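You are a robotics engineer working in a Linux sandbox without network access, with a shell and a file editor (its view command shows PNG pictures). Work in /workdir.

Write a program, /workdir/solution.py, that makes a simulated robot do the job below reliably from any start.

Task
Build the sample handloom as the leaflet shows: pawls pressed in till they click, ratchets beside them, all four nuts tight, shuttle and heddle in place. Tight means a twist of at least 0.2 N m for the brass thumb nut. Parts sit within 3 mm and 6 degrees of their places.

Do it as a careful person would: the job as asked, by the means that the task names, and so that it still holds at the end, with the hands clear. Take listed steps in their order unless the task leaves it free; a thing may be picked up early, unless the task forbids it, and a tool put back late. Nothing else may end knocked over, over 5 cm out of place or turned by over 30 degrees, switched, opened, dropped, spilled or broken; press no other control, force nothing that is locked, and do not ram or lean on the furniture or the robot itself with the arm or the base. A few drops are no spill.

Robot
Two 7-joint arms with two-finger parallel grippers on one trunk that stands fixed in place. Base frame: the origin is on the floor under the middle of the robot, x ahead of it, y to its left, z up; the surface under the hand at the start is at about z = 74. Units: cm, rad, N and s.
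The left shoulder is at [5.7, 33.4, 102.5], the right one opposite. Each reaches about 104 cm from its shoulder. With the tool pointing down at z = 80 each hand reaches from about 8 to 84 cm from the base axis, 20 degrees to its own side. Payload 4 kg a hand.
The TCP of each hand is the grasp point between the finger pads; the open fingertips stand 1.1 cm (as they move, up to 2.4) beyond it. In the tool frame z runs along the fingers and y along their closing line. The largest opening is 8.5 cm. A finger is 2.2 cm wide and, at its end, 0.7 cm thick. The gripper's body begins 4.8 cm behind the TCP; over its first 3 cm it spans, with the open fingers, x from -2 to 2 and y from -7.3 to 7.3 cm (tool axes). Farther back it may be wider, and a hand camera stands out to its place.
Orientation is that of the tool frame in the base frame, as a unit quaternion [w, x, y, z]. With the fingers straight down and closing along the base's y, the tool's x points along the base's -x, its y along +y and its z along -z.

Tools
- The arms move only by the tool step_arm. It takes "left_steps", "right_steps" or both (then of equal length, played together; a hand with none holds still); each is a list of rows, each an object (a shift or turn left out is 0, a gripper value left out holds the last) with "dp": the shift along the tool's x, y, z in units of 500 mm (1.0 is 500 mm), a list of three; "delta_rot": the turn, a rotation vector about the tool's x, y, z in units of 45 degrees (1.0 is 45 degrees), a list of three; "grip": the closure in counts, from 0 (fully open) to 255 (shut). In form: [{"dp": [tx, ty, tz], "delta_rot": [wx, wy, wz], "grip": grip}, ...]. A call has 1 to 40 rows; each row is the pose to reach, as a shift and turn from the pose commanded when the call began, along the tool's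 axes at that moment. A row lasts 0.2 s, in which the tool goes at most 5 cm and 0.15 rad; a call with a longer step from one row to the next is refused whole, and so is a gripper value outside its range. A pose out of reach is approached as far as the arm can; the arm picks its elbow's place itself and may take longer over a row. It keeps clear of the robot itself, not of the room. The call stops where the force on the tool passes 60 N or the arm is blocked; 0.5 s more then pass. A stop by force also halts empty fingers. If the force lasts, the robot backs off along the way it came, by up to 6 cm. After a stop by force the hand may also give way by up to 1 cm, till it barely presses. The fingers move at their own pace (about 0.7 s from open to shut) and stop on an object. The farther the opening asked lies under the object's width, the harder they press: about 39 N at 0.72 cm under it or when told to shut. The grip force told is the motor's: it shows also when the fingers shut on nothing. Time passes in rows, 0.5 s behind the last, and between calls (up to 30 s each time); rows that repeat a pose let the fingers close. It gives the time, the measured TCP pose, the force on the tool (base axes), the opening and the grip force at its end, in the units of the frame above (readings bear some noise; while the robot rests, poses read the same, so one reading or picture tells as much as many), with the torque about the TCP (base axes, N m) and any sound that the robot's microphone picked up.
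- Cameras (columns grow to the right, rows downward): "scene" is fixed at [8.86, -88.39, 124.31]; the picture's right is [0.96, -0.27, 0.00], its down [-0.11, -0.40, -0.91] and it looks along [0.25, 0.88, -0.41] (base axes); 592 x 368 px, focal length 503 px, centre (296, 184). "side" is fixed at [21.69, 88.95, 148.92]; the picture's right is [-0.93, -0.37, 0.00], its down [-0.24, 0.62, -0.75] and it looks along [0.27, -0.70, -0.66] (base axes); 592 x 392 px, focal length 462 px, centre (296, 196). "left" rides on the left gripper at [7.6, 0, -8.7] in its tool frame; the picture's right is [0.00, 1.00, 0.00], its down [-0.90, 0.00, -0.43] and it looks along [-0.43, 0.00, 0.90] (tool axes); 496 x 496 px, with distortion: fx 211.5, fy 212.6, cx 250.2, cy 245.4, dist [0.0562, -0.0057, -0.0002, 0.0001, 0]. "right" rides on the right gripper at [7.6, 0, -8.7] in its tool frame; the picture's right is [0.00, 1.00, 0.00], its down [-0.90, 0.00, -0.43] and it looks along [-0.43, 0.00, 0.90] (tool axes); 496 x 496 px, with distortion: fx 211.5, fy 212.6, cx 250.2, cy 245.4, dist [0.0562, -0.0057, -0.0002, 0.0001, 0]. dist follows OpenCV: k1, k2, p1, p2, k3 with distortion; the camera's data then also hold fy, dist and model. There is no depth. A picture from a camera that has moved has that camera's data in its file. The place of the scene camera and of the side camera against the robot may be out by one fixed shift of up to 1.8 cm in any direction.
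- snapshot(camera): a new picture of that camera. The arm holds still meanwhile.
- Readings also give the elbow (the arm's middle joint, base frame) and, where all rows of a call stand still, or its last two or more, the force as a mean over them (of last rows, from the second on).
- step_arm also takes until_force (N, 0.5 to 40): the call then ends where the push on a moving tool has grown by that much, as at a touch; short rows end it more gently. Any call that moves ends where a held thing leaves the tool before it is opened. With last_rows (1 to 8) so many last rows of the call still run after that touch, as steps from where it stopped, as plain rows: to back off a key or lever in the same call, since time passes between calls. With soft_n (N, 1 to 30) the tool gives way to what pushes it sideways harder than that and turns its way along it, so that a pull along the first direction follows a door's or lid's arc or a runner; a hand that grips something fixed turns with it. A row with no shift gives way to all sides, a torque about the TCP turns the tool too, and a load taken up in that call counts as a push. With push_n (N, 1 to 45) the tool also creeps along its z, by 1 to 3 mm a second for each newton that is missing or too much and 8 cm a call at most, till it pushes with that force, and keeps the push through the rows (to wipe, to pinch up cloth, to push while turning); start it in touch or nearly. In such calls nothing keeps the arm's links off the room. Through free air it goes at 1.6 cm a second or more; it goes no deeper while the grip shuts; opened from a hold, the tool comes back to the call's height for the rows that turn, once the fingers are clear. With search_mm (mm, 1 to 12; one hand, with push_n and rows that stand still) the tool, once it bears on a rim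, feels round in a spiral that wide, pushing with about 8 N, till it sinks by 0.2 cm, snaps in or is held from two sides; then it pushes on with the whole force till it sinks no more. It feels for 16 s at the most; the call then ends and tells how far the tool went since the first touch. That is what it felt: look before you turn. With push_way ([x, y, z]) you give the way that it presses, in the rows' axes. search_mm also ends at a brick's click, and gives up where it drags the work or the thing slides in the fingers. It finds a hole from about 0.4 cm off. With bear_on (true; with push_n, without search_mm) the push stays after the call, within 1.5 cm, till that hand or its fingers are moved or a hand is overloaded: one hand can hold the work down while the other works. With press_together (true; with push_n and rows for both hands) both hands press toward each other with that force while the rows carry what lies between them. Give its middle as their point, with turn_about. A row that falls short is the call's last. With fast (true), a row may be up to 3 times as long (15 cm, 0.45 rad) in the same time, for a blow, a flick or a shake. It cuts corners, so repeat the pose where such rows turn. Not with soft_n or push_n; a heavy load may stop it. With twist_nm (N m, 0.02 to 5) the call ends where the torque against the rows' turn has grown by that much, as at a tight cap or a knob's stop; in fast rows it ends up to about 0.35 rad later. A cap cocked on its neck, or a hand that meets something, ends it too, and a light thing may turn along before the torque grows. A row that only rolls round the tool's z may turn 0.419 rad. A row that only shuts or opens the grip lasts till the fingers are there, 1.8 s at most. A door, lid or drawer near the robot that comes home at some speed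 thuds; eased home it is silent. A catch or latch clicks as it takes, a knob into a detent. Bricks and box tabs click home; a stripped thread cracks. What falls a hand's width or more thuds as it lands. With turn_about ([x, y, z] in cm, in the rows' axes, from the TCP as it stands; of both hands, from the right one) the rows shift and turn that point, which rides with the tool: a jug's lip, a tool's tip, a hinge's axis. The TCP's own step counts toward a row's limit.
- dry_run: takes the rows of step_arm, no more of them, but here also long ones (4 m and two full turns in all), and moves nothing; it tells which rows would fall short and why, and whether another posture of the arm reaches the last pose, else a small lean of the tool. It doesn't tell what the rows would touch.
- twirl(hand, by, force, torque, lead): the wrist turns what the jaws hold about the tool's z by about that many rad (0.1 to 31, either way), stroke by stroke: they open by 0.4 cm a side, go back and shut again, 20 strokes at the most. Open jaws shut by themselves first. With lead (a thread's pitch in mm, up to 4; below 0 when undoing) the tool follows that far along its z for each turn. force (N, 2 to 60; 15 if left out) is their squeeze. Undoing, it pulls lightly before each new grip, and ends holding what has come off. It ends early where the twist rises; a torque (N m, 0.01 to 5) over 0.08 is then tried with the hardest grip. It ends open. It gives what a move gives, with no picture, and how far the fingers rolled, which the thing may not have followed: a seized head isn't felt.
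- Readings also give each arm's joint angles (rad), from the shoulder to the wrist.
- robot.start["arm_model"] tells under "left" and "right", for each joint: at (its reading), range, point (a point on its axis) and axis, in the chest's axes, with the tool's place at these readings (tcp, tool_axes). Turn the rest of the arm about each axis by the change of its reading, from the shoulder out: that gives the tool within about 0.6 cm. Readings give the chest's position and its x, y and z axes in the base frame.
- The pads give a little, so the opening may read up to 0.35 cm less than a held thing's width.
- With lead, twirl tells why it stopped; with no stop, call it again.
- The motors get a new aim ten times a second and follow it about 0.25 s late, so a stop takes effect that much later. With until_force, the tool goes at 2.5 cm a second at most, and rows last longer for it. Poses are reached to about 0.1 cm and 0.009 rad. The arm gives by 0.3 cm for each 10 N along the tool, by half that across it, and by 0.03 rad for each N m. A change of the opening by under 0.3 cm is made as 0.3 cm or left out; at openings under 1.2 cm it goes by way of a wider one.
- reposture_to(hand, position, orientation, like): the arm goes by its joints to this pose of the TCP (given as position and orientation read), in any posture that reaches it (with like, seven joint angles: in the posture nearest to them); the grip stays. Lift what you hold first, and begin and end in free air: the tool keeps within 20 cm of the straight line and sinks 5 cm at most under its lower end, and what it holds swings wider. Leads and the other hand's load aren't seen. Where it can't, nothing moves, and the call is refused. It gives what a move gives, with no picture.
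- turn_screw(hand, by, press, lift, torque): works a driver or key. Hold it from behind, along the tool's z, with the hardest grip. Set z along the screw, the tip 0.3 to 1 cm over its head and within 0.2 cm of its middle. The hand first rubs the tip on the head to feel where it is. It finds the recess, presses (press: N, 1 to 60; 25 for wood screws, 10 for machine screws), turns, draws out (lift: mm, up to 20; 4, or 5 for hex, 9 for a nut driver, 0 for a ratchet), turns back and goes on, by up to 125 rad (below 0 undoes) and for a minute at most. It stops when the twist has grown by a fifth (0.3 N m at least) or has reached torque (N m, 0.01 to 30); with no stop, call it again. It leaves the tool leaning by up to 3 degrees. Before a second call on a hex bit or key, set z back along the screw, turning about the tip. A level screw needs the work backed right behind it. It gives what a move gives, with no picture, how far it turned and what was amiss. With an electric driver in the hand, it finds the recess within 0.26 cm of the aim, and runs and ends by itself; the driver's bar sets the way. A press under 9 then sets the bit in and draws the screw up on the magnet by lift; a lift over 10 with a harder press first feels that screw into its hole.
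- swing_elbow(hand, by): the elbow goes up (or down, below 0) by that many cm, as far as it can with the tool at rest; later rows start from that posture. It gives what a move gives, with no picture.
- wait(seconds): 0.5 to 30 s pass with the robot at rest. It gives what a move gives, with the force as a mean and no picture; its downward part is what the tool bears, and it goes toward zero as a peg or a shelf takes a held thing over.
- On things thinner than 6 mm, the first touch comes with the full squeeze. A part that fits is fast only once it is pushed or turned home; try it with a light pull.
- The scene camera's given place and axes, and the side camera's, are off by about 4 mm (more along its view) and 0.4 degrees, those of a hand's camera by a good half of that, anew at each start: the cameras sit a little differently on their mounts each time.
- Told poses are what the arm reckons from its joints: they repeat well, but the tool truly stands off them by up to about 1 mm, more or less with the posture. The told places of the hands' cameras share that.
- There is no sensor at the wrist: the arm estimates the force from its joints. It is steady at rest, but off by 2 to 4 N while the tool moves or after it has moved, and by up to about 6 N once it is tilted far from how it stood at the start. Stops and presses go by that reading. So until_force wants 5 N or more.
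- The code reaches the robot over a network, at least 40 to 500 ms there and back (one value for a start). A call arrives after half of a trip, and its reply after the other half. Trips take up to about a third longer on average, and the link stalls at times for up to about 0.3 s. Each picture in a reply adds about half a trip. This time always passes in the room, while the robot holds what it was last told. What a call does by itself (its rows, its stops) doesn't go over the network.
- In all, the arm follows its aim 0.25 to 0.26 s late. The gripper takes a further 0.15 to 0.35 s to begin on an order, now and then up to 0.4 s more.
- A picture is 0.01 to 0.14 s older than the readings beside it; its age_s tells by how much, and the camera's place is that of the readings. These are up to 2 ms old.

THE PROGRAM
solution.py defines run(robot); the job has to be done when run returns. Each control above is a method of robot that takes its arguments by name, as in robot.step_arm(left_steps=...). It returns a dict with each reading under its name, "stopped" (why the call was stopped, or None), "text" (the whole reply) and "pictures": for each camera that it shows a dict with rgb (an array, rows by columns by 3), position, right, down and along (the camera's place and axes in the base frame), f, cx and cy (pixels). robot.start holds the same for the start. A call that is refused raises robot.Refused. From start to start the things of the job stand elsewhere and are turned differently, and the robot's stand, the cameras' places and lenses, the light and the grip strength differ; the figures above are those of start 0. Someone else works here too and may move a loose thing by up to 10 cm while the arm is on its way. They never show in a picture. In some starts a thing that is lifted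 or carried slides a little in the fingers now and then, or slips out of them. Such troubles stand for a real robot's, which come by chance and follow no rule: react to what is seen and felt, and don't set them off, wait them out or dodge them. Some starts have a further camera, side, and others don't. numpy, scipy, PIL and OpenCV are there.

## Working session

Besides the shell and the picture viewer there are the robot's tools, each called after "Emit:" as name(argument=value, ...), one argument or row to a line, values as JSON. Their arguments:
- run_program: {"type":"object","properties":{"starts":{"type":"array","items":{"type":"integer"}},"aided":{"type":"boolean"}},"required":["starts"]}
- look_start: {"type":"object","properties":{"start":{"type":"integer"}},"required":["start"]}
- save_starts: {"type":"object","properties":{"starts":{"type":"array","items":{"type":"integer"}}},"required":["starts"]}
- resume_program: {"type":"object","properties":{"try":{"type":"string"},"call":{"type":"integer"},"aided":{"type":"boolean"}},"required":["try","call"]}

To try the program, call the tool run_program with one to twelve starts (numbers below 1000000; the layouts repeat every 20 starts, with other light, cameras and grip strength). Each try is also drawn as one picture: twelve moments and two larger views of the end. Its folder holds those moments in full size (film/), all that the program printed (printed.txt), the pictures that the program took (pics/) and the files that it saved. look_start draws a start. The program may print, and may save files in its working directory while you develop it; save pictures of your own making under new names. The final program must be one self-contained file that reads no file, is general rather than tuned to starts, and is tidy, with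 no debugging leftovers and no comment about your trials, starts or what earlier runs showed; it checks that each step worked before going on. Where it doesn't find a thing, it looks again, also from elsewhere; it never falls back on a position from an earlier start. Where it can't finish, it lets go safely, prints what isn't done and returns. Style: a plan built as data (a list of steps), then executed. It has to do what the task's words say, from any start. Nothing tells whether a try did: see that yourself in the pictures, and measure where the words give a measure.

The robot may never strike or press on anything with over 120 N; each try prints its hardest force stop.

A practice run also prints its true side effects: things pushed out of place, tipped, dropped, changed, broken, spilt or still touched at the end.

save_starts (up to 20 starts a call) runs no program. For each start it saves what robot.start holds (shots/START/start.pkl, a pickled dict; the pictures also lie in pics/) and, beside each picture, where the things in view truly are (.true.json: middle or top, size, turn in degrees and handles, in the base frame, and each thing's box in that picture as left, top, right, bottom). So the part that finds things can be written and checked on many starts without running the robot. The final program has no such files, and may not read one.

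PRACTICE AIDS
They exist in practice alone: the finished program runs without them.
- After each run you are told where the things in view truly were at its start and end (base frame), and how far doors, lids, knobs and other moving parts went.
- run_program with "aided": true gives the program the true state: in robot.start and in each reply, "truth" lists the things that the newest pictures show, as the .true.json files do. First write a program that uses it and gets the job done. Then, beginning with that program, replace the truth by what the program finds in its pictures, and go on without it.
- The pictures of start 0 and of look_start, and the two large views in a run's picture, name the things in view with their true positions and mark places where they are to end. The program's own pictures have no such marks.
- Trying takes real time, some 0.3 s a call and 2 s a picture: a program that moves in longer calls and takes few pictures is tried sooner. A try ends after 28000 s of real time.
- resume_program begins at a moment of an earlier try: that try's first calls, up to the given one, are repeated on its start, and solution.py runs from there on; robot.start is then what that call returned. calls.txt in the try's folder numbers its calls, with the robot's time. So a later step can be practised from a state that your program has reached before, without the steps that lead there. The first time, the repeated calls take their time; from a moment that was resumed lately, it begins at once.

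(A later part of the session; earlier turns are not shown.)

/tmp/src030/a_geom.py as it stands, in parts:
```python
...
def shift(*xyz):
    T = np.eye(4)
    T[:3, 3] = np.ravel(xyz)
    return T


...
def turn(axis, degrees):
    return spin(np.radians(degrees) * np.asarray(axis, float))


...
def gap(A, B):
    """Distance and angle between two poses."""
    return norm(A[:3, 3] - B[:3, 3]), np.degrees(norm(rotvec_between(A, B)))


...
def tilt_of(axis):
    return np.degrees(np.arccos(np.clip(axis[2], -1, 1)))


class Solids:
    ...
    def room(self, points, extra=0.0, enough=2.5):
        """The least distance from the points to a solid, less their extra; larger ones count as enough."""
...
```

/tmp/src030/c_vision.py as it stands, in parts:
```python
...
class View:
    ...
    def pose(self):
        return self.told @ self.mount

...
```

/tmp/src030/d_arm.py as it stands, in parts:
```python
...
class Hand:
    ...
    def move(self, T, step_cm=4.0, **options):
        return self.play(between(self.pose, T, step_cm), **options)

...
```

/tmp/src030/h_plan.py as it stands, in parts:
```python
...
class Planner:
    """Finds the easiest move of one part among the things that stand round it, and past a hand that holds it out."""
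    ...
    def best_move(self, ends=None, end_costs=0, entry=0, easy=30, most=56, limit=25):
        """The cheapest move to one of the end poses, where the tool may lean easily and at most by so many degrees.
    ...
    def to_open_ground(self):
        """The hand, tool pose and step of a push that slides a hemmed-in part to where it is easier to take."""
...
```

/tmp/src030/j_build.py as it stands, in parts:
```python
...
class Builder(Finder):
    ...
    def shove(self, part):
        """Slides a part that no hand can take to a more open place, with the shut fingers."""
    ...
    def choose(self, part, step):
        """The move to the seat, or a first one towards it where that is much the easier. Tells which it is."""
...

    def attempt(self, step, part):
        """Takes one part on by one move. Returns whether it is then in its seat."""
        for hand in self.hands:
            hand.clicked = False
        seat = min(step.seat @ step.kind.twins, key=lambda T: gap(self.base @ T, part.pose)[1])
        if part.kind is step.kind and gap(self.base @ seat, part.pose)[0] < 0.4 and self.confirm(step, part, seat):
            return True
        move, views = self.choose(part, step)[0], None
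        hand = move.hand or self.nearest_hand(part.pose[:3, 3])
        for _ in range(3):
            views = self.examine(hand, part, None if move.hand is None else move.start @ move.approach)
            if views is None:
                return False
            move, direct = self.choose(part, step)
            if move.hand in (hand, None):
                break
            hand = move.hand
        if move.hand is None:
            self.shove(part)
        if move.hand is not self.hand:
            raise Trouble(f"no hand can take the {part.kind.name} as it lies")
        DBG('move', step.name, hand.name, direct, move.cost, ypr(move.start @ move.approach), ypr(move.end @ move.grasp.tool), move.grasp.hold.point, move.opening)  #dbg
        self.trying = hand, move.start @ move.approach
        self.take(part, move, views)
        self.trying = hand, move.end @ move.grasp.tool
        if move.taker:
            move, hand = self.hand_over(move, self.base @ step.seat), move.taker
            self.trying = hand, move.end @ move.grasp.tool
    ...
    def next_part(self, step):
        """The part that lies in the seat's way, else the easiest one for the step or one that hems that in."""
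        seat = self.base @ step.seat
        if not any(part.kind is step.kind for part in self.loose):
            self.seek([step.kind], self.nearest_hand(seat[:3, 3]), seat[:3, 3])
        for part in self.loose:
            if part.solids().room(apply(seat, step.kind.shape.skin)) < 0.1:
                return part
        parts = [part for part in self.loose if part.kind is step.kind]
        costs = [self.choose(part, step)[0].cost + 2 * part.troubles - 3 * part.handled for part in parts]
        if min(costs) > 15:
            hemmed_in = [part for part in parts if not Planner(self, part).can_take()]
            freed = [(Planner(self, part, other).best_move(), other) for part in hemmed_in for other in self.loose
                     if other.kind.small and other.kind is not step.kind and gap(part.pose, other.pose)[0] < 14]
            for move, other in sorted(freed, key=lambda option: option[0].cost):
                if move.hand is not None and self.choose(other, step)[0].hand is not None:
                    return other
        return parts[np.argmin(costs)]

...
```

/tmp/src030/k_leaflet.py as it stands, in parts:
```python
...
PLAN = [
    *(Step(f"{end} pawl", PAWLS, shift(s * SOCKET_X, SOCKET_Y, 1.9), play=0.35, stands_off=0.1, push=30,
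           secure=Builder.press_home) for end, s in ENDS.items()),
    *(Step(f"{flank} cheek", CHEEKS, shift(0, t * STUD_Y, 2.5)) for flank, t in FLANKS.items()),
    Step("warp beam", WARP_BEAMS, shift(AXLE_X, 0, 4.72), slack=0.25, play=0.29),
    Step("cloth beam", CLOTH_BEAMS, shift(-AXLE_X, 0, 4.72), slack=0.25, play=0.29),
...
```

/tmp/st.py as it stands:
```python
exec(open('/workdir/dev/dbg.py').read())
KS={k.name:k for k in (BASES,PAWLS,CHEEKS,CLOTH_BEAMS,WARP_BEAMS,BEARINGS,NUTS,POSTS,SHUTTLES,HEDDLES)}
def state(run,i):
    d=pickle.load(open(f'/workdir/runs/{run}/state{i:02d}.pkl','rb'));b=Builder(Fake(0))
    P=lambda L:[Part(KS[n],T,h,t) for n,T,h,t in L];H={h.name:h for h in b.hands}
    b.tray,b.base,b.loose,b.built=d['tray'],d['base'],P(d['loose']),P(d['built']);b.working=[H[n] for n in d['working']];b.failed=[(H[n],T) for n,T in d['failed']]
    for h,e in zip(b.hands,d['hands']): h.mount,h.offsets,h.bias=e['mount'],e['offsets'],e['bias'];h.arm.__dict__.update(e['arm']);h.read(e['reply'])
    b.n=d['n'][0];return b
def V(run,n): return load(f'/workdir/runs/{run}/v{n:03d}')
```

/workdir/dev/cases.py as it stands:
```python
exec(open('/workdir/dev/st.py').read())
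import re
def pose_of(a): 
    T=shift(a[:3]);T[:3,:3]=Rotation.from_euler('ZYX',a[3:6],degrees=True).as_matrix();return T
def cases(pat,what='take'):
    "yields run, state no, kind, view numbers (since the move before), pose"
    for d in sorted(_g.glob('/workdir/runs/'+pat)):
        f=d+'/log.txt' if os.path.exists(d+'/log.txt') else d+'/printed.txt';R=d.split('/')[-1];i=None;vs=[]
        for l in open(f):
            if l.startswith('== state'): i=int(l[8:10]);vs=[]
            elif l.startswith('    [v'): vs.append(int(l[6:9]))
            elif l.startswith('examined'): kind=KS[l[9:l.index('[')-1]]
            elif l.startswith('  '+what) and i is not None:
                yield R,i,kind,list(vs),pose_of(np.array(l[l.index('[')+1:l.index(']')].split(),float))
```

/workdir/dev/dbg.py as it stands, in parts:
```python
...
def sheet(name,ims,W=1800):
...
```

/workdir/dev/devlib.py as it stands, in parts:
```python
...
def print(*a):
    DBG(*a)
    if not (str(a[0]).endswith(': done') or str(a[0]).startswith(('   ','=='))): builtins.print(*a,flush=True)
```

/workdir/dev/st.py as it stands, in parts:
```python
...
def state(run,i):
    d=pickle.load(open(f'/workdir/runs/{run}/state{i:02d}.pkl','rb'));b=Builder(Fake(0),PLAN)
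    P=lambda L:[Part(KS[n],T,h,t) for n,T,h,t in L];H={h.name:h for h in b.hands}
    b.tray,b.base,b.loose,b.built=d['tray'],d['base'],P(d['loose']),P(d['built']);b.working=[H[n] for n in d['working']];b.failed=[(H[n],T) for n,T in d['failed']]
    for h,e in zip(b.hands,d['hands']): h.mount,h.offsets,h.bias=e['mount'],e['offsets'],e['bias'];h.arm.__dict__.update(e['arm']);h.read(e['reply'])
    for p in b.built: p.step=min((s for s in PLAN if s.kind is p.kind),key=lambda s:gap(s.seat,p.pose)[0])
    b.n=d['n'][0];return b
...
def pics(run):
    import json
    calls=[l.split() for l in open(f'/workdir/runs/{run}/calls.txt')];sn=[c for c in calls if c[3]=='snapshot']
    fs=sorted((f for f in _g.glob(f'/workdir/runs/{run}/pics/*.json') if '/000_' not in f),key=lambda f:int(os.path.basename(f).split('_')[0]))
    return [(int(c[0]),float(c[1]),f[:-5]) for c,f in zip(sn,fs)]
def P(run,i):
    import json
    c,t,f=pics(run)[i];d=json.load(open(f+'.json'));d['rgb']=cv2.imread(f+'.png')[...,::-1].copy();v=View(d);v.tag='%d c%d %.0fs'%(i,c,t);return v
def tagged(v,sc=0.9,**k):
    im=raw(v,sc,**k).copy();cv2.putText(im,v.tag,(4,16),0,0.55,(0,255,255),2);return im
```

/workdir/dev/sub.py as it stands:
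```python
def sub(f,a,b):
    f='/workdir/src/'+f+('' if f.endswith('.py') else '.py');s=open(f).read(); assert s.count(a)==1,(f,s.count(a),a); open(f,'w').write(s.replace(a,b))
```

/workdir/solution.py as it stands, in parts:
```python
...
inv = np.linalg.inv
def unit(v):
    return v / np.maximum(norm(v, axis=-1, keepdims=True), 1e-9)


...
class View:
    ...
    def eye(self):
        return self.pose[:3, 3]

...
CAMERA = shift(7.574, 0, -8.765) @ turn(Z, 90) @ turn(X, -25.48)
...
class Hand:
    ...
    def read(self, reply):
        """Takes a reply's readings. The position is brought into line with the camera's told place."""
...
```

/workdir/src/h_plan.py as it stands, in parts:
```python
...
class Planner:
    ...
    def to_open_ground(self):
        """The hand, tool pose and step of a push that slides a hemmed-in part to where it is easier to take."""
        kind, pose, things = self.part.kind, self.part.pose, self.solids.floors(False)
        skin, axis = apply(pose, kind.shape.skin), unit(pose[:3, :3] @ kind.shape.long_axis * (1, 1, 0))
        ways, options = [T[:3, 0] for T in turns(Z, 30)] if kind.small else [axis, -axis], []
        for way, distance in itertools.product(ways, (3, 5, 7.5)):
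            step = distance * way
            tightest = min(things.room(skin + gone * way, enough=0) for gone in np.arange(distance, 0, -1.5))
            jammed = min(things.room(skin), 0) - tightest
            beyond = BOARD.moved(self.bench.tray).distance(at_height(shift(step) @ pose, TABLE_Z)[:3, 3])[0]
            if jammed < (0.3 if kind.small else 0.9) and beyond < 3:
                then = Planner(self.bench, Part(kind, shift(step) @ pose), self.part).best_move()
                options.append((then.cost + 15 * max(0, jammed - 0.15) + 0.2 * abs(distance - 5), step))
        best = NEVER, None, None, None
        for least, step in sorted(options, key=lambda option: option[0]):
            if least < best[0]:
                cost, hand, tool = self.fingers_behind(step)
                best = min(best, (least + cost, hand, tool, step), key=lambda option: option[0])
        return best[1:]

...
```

```bash
cd /workdir; cmp solution.py dev/solution_030.py; cat > /tmp/a.py <<'E'
exec(open('/workdir/dev/cases.py').read())
R='030_start231'
L=pics(R)
print(len(L))
sel=[]
for i,(c,t,f) in enumerate(L):
    if 80<i<175:
        v=P(R,i);T=v.told@inv(CAMERA)
        d=v.told[:3,:3]@unit(np.array([0,-0.12,1]));p=v.eye+d*(76-v.eye[2])/d[2]
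        if p[1]>20: sel.append(i)
        print(i,c,int(t),os.path.basename(f)[-5:-3].strip('_'),p[:2].round(),end=' | ')
print(sel)
sheet('a',[tagged(P(R,i),0.6) for i in sel[:30]],1790)
E
OMP_NUM_THREADS=1 python3 -W ignore /tmp/a.py
```

```text
222
81 269 555 l [24. 18.] | 82 273 562 l [24. 18.] | 83 275 565 l [28. 16.] | 84 279 571 l [29. 15.] | 85 284 581 l [ 51. -14.] | 86 290 594 l [ 51. -14.] | 87 292 597 l [ 56. -20.] | 88 295 607 l [48. 31.] | 89 297 610 l [47. 31.] | 90 310 650 ri [45. -3.] | 91 313 655 ri [44. -3.] | 92 315 657 ri [44. -3.] | 93 316 658 ri [44. -3.] | 94 318 661 ri [ 51. -13.] | 95 323 677 l [49. 28.] | 96 325 682 l [49. 28.] | 97 328 687 l [49. 28.] | 98 336 714 ri [44. -3.] | 99 338 718 ri [44. -3.] | 100 340 721 ri [44. -3.] | 101 344 737 l [48. 29.] | 102 346 740 l [48. 30.] | 103 353 760 ri [45. -3.] | 104 355 763 ri [44. -3.] | 105 357 765 ri [44. -3.] | 106 358 766 ri [44. -3.] | 107 360 769 ri [ 51. -13.] | 108 365 783 l [29. 16.] | 109 367 786 l [29. 33.] | 110 369 789 l [42. 39.] | 111 371 792 l [43. 17.] | 112 373 795 l [59. 19.] | 113 375 798 l [62. 37.] | 114 377 800 l [50. 31.] | 115 381 812 ri [ 32. -15.] | 116 383 815 ri [ 37. -31.] | 117 385 817 ri [ 35. -46.] | 118 387 821 ri [ 49. -46.] | 119 389 823 ri [ 61. -46.] | 120 391 827 ri [ 55. -29.] | 121 395 854 l [48. 29.] | 122 397 857 l [48. 30.] | 123 404 876 ri [44. -3.] | 124 406 879 ri [44. -3.] | 125 408 881 ri [44. -3.] | 126 413 898 l [54. 32.] | 127 415 901 l [54. 31.] | 128 417 905 l [55. 29.] | 129 421 911 l [55. 28.] | 130 426 918 l [38. 33.] | 131 435 936 l [48. 29.] | 132 439 943 l [48. 29.] | 133 444 959 ri [45. -3.] | 134 446 962 ri [45. -3.] | 135 448 964 ri [44. -3.] | 136 453 981 l [49. 39.] | 137 455 985 l [49. 38.] | 138 457 988 l [51. 37.] | 139 461 995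 l [52. 36.] | 140 466 1003 l [50. 16.] | 141 475 1023 l [48. 30.] | 142 479 1029 l [48. 29.] | 143 481 1033 l [48. 29.] | 144 485 1039 l [46. 28.] | 145 490 1049 l [ 34. -14.] | 146 498 1064 l [ 35. -14.] | 147 500 1067 l [ 41. -18.] | 148 505 1083 ri [ 49. -45.] | 149 507 1087 ri [ 49. -45.] | 150 509 1089 ri [ 50. -43.] | 151 513 1095 ri [ 51. -42.] | 152 518 1106 ri [52.  9.] | 153 524 1116 ri [52.  8.] | 154 526 1120 ri [56.  2.] | 155 528 1123 ri [52.  8.] | 156 537 1310 ri [52.  9.] | 157 539 1313 ri [52. 16.] | 158 542 1320 ri [ 43. -45.] | 159 544 1323 ri [ 43. -45.] | 160 546 1326 ri [ 45. -47.] | 161 550 1332 ri [ 47. -47.] | 162 555 1342 ri [38.  8.] | 163 561 1352 ri [37.  8.] | 164 563 1355 ri [38. 16.] | 165 565 1358 ri [37.  8.] | 166 574 1555 ri [37.  9.] | 167 576 1558 ri [38. 15.] | 168 579 1564 ri [ 57. -45.] | 169 581 1568 ri [ 57. -45.] | 170 583 1570 ri [ 59. -46.] | 171 587 1577 ri [ 60. -47.] | 172 590 1582 ri [ 52. -15.] | 173 596 1592 ri [ 52. -15.] | 174 598 1595 ri [ 49. -18.] | [88, 89, 95, 96, 97, 101, 102, 109, 110, 113, 114, 121, 122, 126, 127, 128, 129, 130, 131, 132, 136, 137, 138, 139, 141, 142, 143, 144]
```

View /workdir/v/a.png

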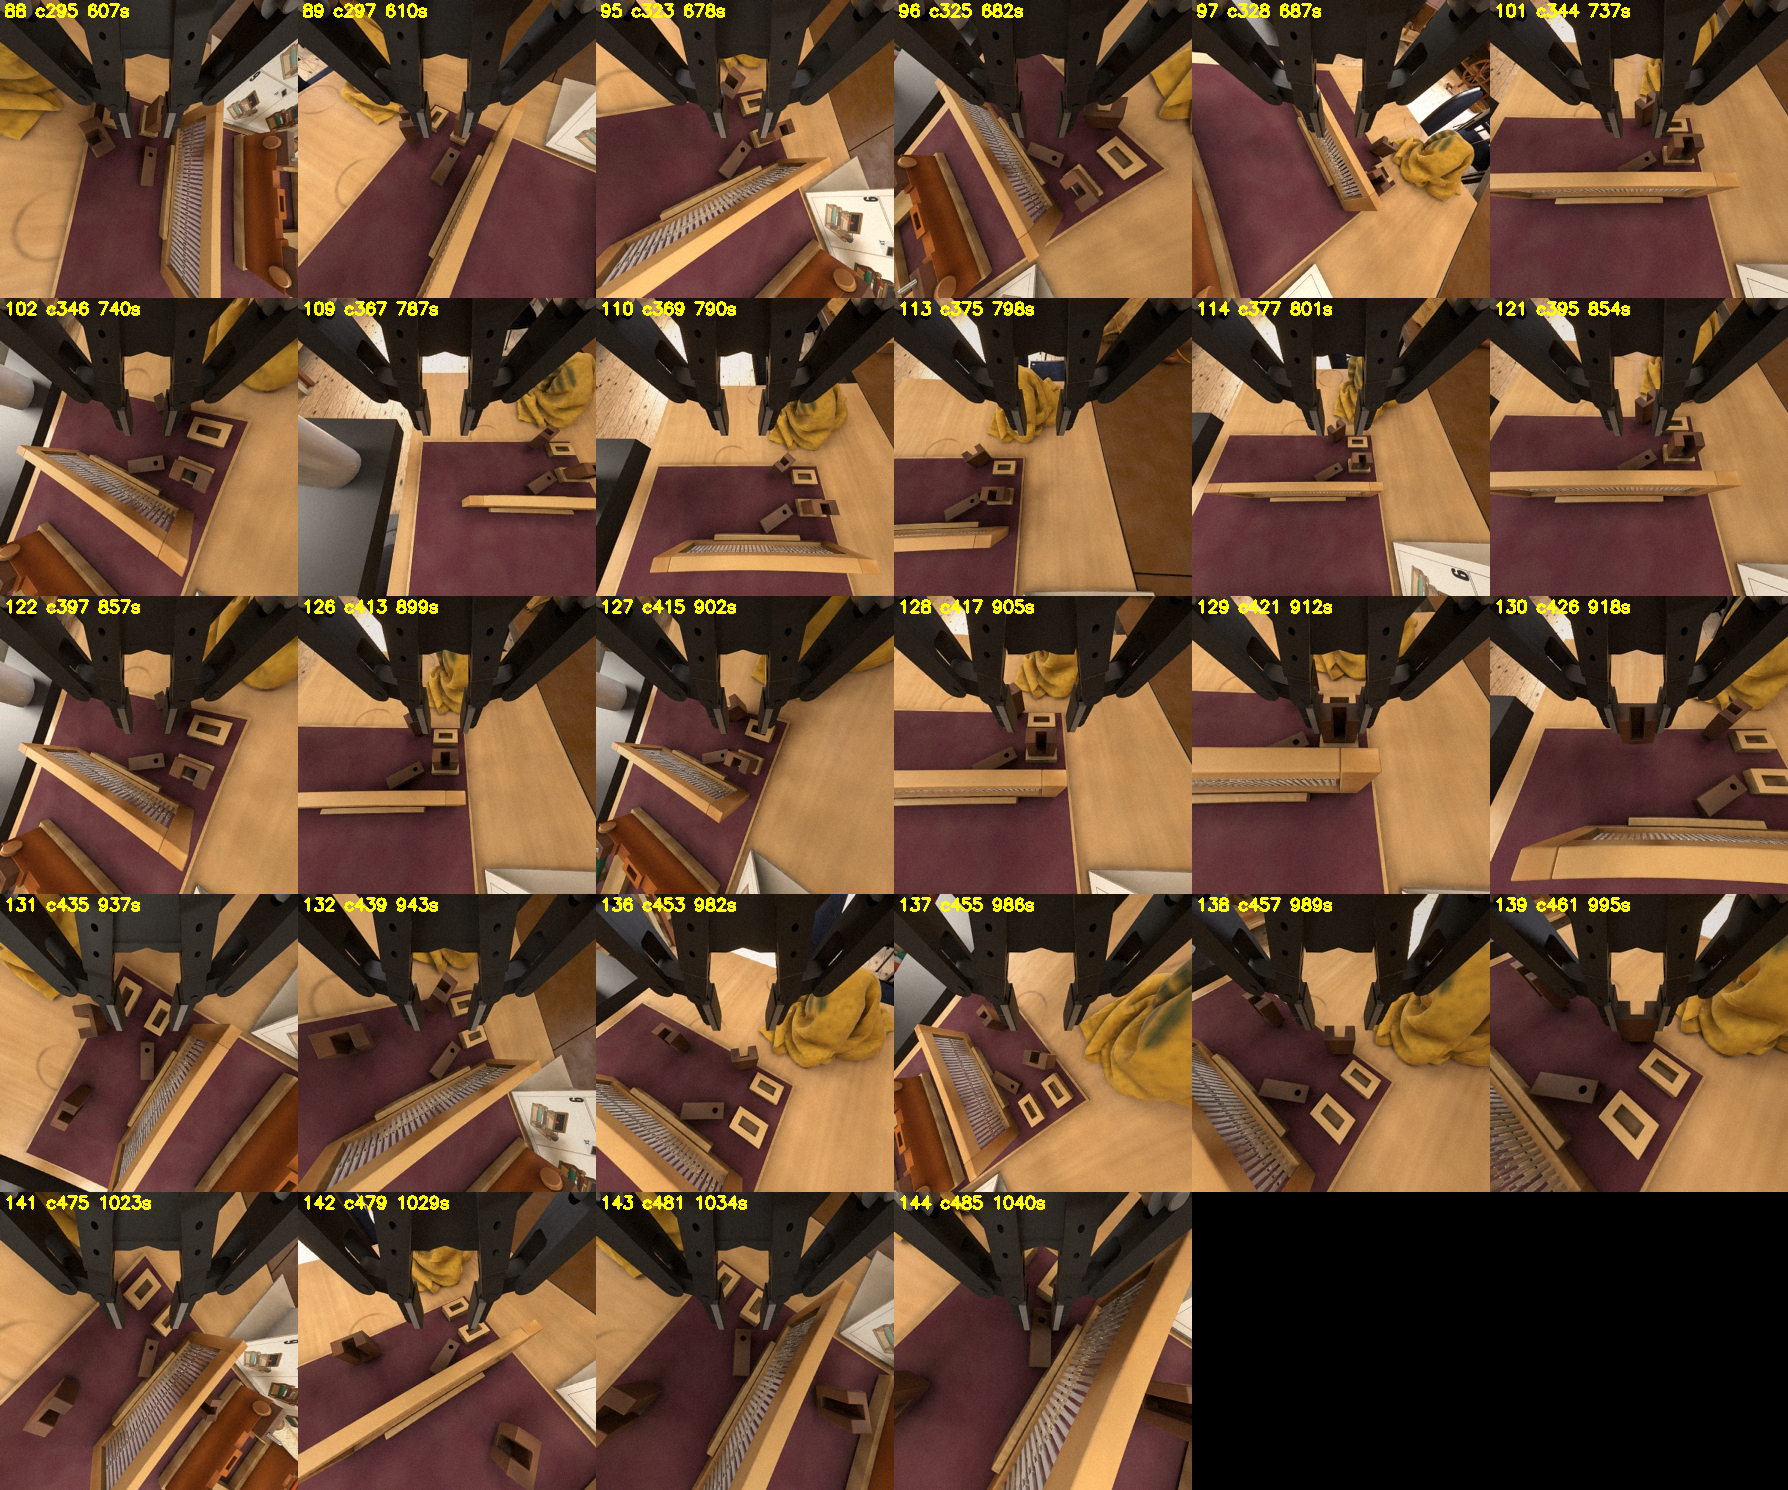

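```bash
cd /workdir; grep -n -A14 "def room" src/a_geom.py; grep -n -A6 "def floors" src/a_geom.py; cat > /tmp/e.py <<'E'
exec(open('/workdir/dev/sub.py').read())
sub('j_build','''        """The part that lies in the seat's way, else the easiest one for the step or one that hems that in."""''',
'''        """The part that lies in the seat's way, else the easiest one for the step."""''')
s=open('/workdir/src/j_build.py').read()
a=s.index('        if min(costs) > 15:\n');b=s.index('        return parts[np.argmin(costs)]')
open('/workdir/src/j_build.py','w').write(s[:a]+s[b:])
sub('j_build','''    def attempt(self, step, part):
        """Takes one part on by one move. Returns whether it is then in its seat."""
''','''    def hindrance(self, part, step):
        """The small part of another kind that is best put aside first, where such parts hem this one in."""
        def cost_without(*others):
            return Planner(self, part, *others).best_move().cost

        near = [other for other in self.loose
                if other.kind.small and other.kind is not part.kind and gap(part.pose, other.pose)[0] < 14]
        if not near or cost_without(*near) > cost_without() - 3:
            return None
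        near.sort(key=lambda other: cost_without(other) + gap(part.pose, other.pose)[0] / 10)
        return next((other for other in near if self.choose(other, step)[0].hand is not None), None)

    def attempt(self, step, part):
        """Takes one part on by one move, or else one that hems it in. Returns whether it is then in its seat."""
''')
sub('j_build','''        if move.hand is None:
            self.shove(part)
''','''        other = self.hindrance(part, step) if part.kind is step.kind and move.cost > 7 else None
        if other:
            return self.attempt(step, other)
        if move.hand is None:
            self.shove(part)
''')
sub('h_plan','''                options.append((then.cost + 15 * max(0, jammed - 0.15) + 0.2 * abs(distance - 5), step))
''','''                gain = min(things.room(skin + step, enough=3), 3) - min(things.room(skin, enough=3), 3)
                if then.hand is not None or gain > 0.5:
                    options.append((then.cost - gain + 15 * max(0, jammed - 0.15) + 0.2 * abs(distance - 5), step))
''')
E
python3 /tmp/e.py; cat > /tmp/a.py <<'E'
exec(open('/workdir/dev/cases.py').read())
rng=np.random.default_rng(0)
for trial in range(10):
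    b=state('025_start151',9);step=PLAN[9]
    p=b.next_part(step)
    if trial>=5: p.pose=b.tray@shift(3.9,32.3,-0.92)@turn(Z,210)
    p.pose=p.pose@shift(*rng.normal(0,0.08,2),0)@turn(Z,rng.normal(0,1))
    out=[];t=time.process_time()
    for it in range(4):
        m,d=b.choose(p,step);o=b.hindrance(p,step) if m.cost>7 else None
        if o:
            mm=b.choose(o,step)[0];out.append('aside %s->%s'%(ypr(inv(b.tray)@o.pose)[:2],ypr(inv(b.tray)@mm.end)[:2]));o.pose=mm.end;o.handled=True;continue
        if m.hand is None:
            hand,tool,st=Planner(b,p).to_open_ground();out.append('shove %s'%st)
            if hand is None: break
            p.pose=shift(st)@p.pose;continue
        out.append('take %.1f w%.1f lean %d'%(m.cost,m.grasp.hold.width,tilt_of(-(m.start@m.approach)[:3,2])));break
    print(trial,out,'%.0fs'%(time.process_time()-t),flush=True)
E
OMP_NUM_THREADS=1 python3 -W ignore /tmp/a.py
```

```text
134:    def room(self, points, extra=0.0, enough=2.5):
135-        """The least distance from the points to a solid, less their extra; larger ones count as enough."""
136-        low, high = points.min(0), points.max(0)
137-        reach = np.einsum("nij,nj->ni", np.abs(self.poses[:, :3, :3]), self.halves) + enough + np.max(extra)
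138-        centres = self.poses[:, :3, 3]
139-        close = ((centres + reach > low) & (centres - reach < high)).all(1)
140-        if not close.any():
141-            return enough
142-        inside = ((points > (centres - reach)[close].min(0)) & (points < (centres + reach)[close].max(0))).all(1)
143-        return (self[close].distance(points[inside]) - (extra + np.zeros(len(points)))[inside]).min(initial=enough)
144-
145-    def hides(self, points, eye, slack=0.03):
146-        """Which points a solid hides from the eye."""
147-        eyes = self.local(eye[None])[:, 0]
148-        along = (self.poses[:, :3, 3] - eye) @ unit(points - eye).T
127:    def floors(self, wanted=True):
128-        """The wide flat solids that things lie on, or all the others."""
129-        return self[(self.halves[:, :2].min(1) > 15) == wanted]
130-
131-    def near(self, point, radius):
132-        return self[self.distances(point)[:, 0] < radius]
133-
0 ['aside [ 9.97 33.7 ]->[-6. 38.]', 'take 3.2 w5.8 lean 0'] 3s
1 ['aside [ 9.97 33.7 ]->[-6. 38.]', 'take 3.2 w5.8 lean 0'] 2s
2 ['aside [ 9.97 33.7 ]->[-6. 38.]', 'take 3.6 w5.8 lean 0'] 2s
3 ['aside [ 9.97 33.7 ]->[-6. 38.]', 'take 3.5 w5.8 lean 0'] 2s
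4 ['aside [ 9.97 33.7 ]->[-6. 38.]', 'take 3.5 w5.8 lean 0'] 2s
5 ['aside [ 9.97 33.7 ]->[-6. 38.]', 'take 5.9 w2.0 lean 29'] 3s
6 ['aside [ 9.97 33.7 ]->[-6. 38.]', 'take 5.9 w2.0 lean 29'] 3s
7 ['aside [ 9.97 33.7 ]->[-6. 38.]', 'take 5.4 w2.0 lean 29'] 3s
8 ['aside [ 9.97 33.7 ]->[-6. 38.]', 'take 6.1 w2.0 lean 29'] 3s
9 ['aside [ 9.97 33.7 ]->[-6. 38.]', 'take 6.1 w2.0 lean 29'] 4s
```

```bash
cd /workdir; cat > /tmp/e.py <<'E'
exec(open('/workdir/dev/sub.py').read())
sub('h_plan','gain = min(things.room(skin + step, enough=3), 3) - min(things.room(skin, enough=3), 3)','gain = things.room(skin + step) - things.room(skin)')
E
python3 /tmp/e.py; (OMP_NUM_THREADS=1 python3 -W ignore dev/t_sim.py 0 1 2 3 4 5 6 7 8 9 > /tmp/s3.txt 2>&1 &  OMP_NUM_THREADS=1 python3 -W ignore dev/t_sim.py 10 11 12 13 14 15 16 17 18 19 > /tmp/s4.txt 2>&1; wait); f(){ sed 's/.*} //' "$@"; }; diff <(f /tmp/s1.txt /tmp/s2.txt | cat -n) <(f /tmp/s3.txt /tmp/s4.txt | cat -n) | cut -c1-330; cat /tmp/s3.txt /tmp/s4.txt | grep -c "h:L[0-9.]* \[\]$"
```

```text
20
```

```bash
cd /workdir; grep -n "gain" src/h_plan.py; dev/final.sh; awk 'length>120' solution.py | wc -l; grep -c "DBG\|#dbg" solution.py; wc -l solution.py; rm -rf /tmp/src031; cp -r src /tmp/src031; cp solution.py dev/solution_031.py; ls runs | grep -o 'start[0-9]*' | sed 's/start//' | sort -nu | tail -16 | tr '\n' ' '
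```

```text
284:                gain = things.room(skin + step) - things.room(skin)
285:                if then.hand is not None or gain > 0.5:
286:                    options.append((then.cost - gain + 15 * max(0, jammed - 0.15) + 0.2 * abs(distance - 5), step))
0
0
2447 solution.py
188 190 193 202 204 205 206 208 211 214 215 216 217 218 219 231 
```

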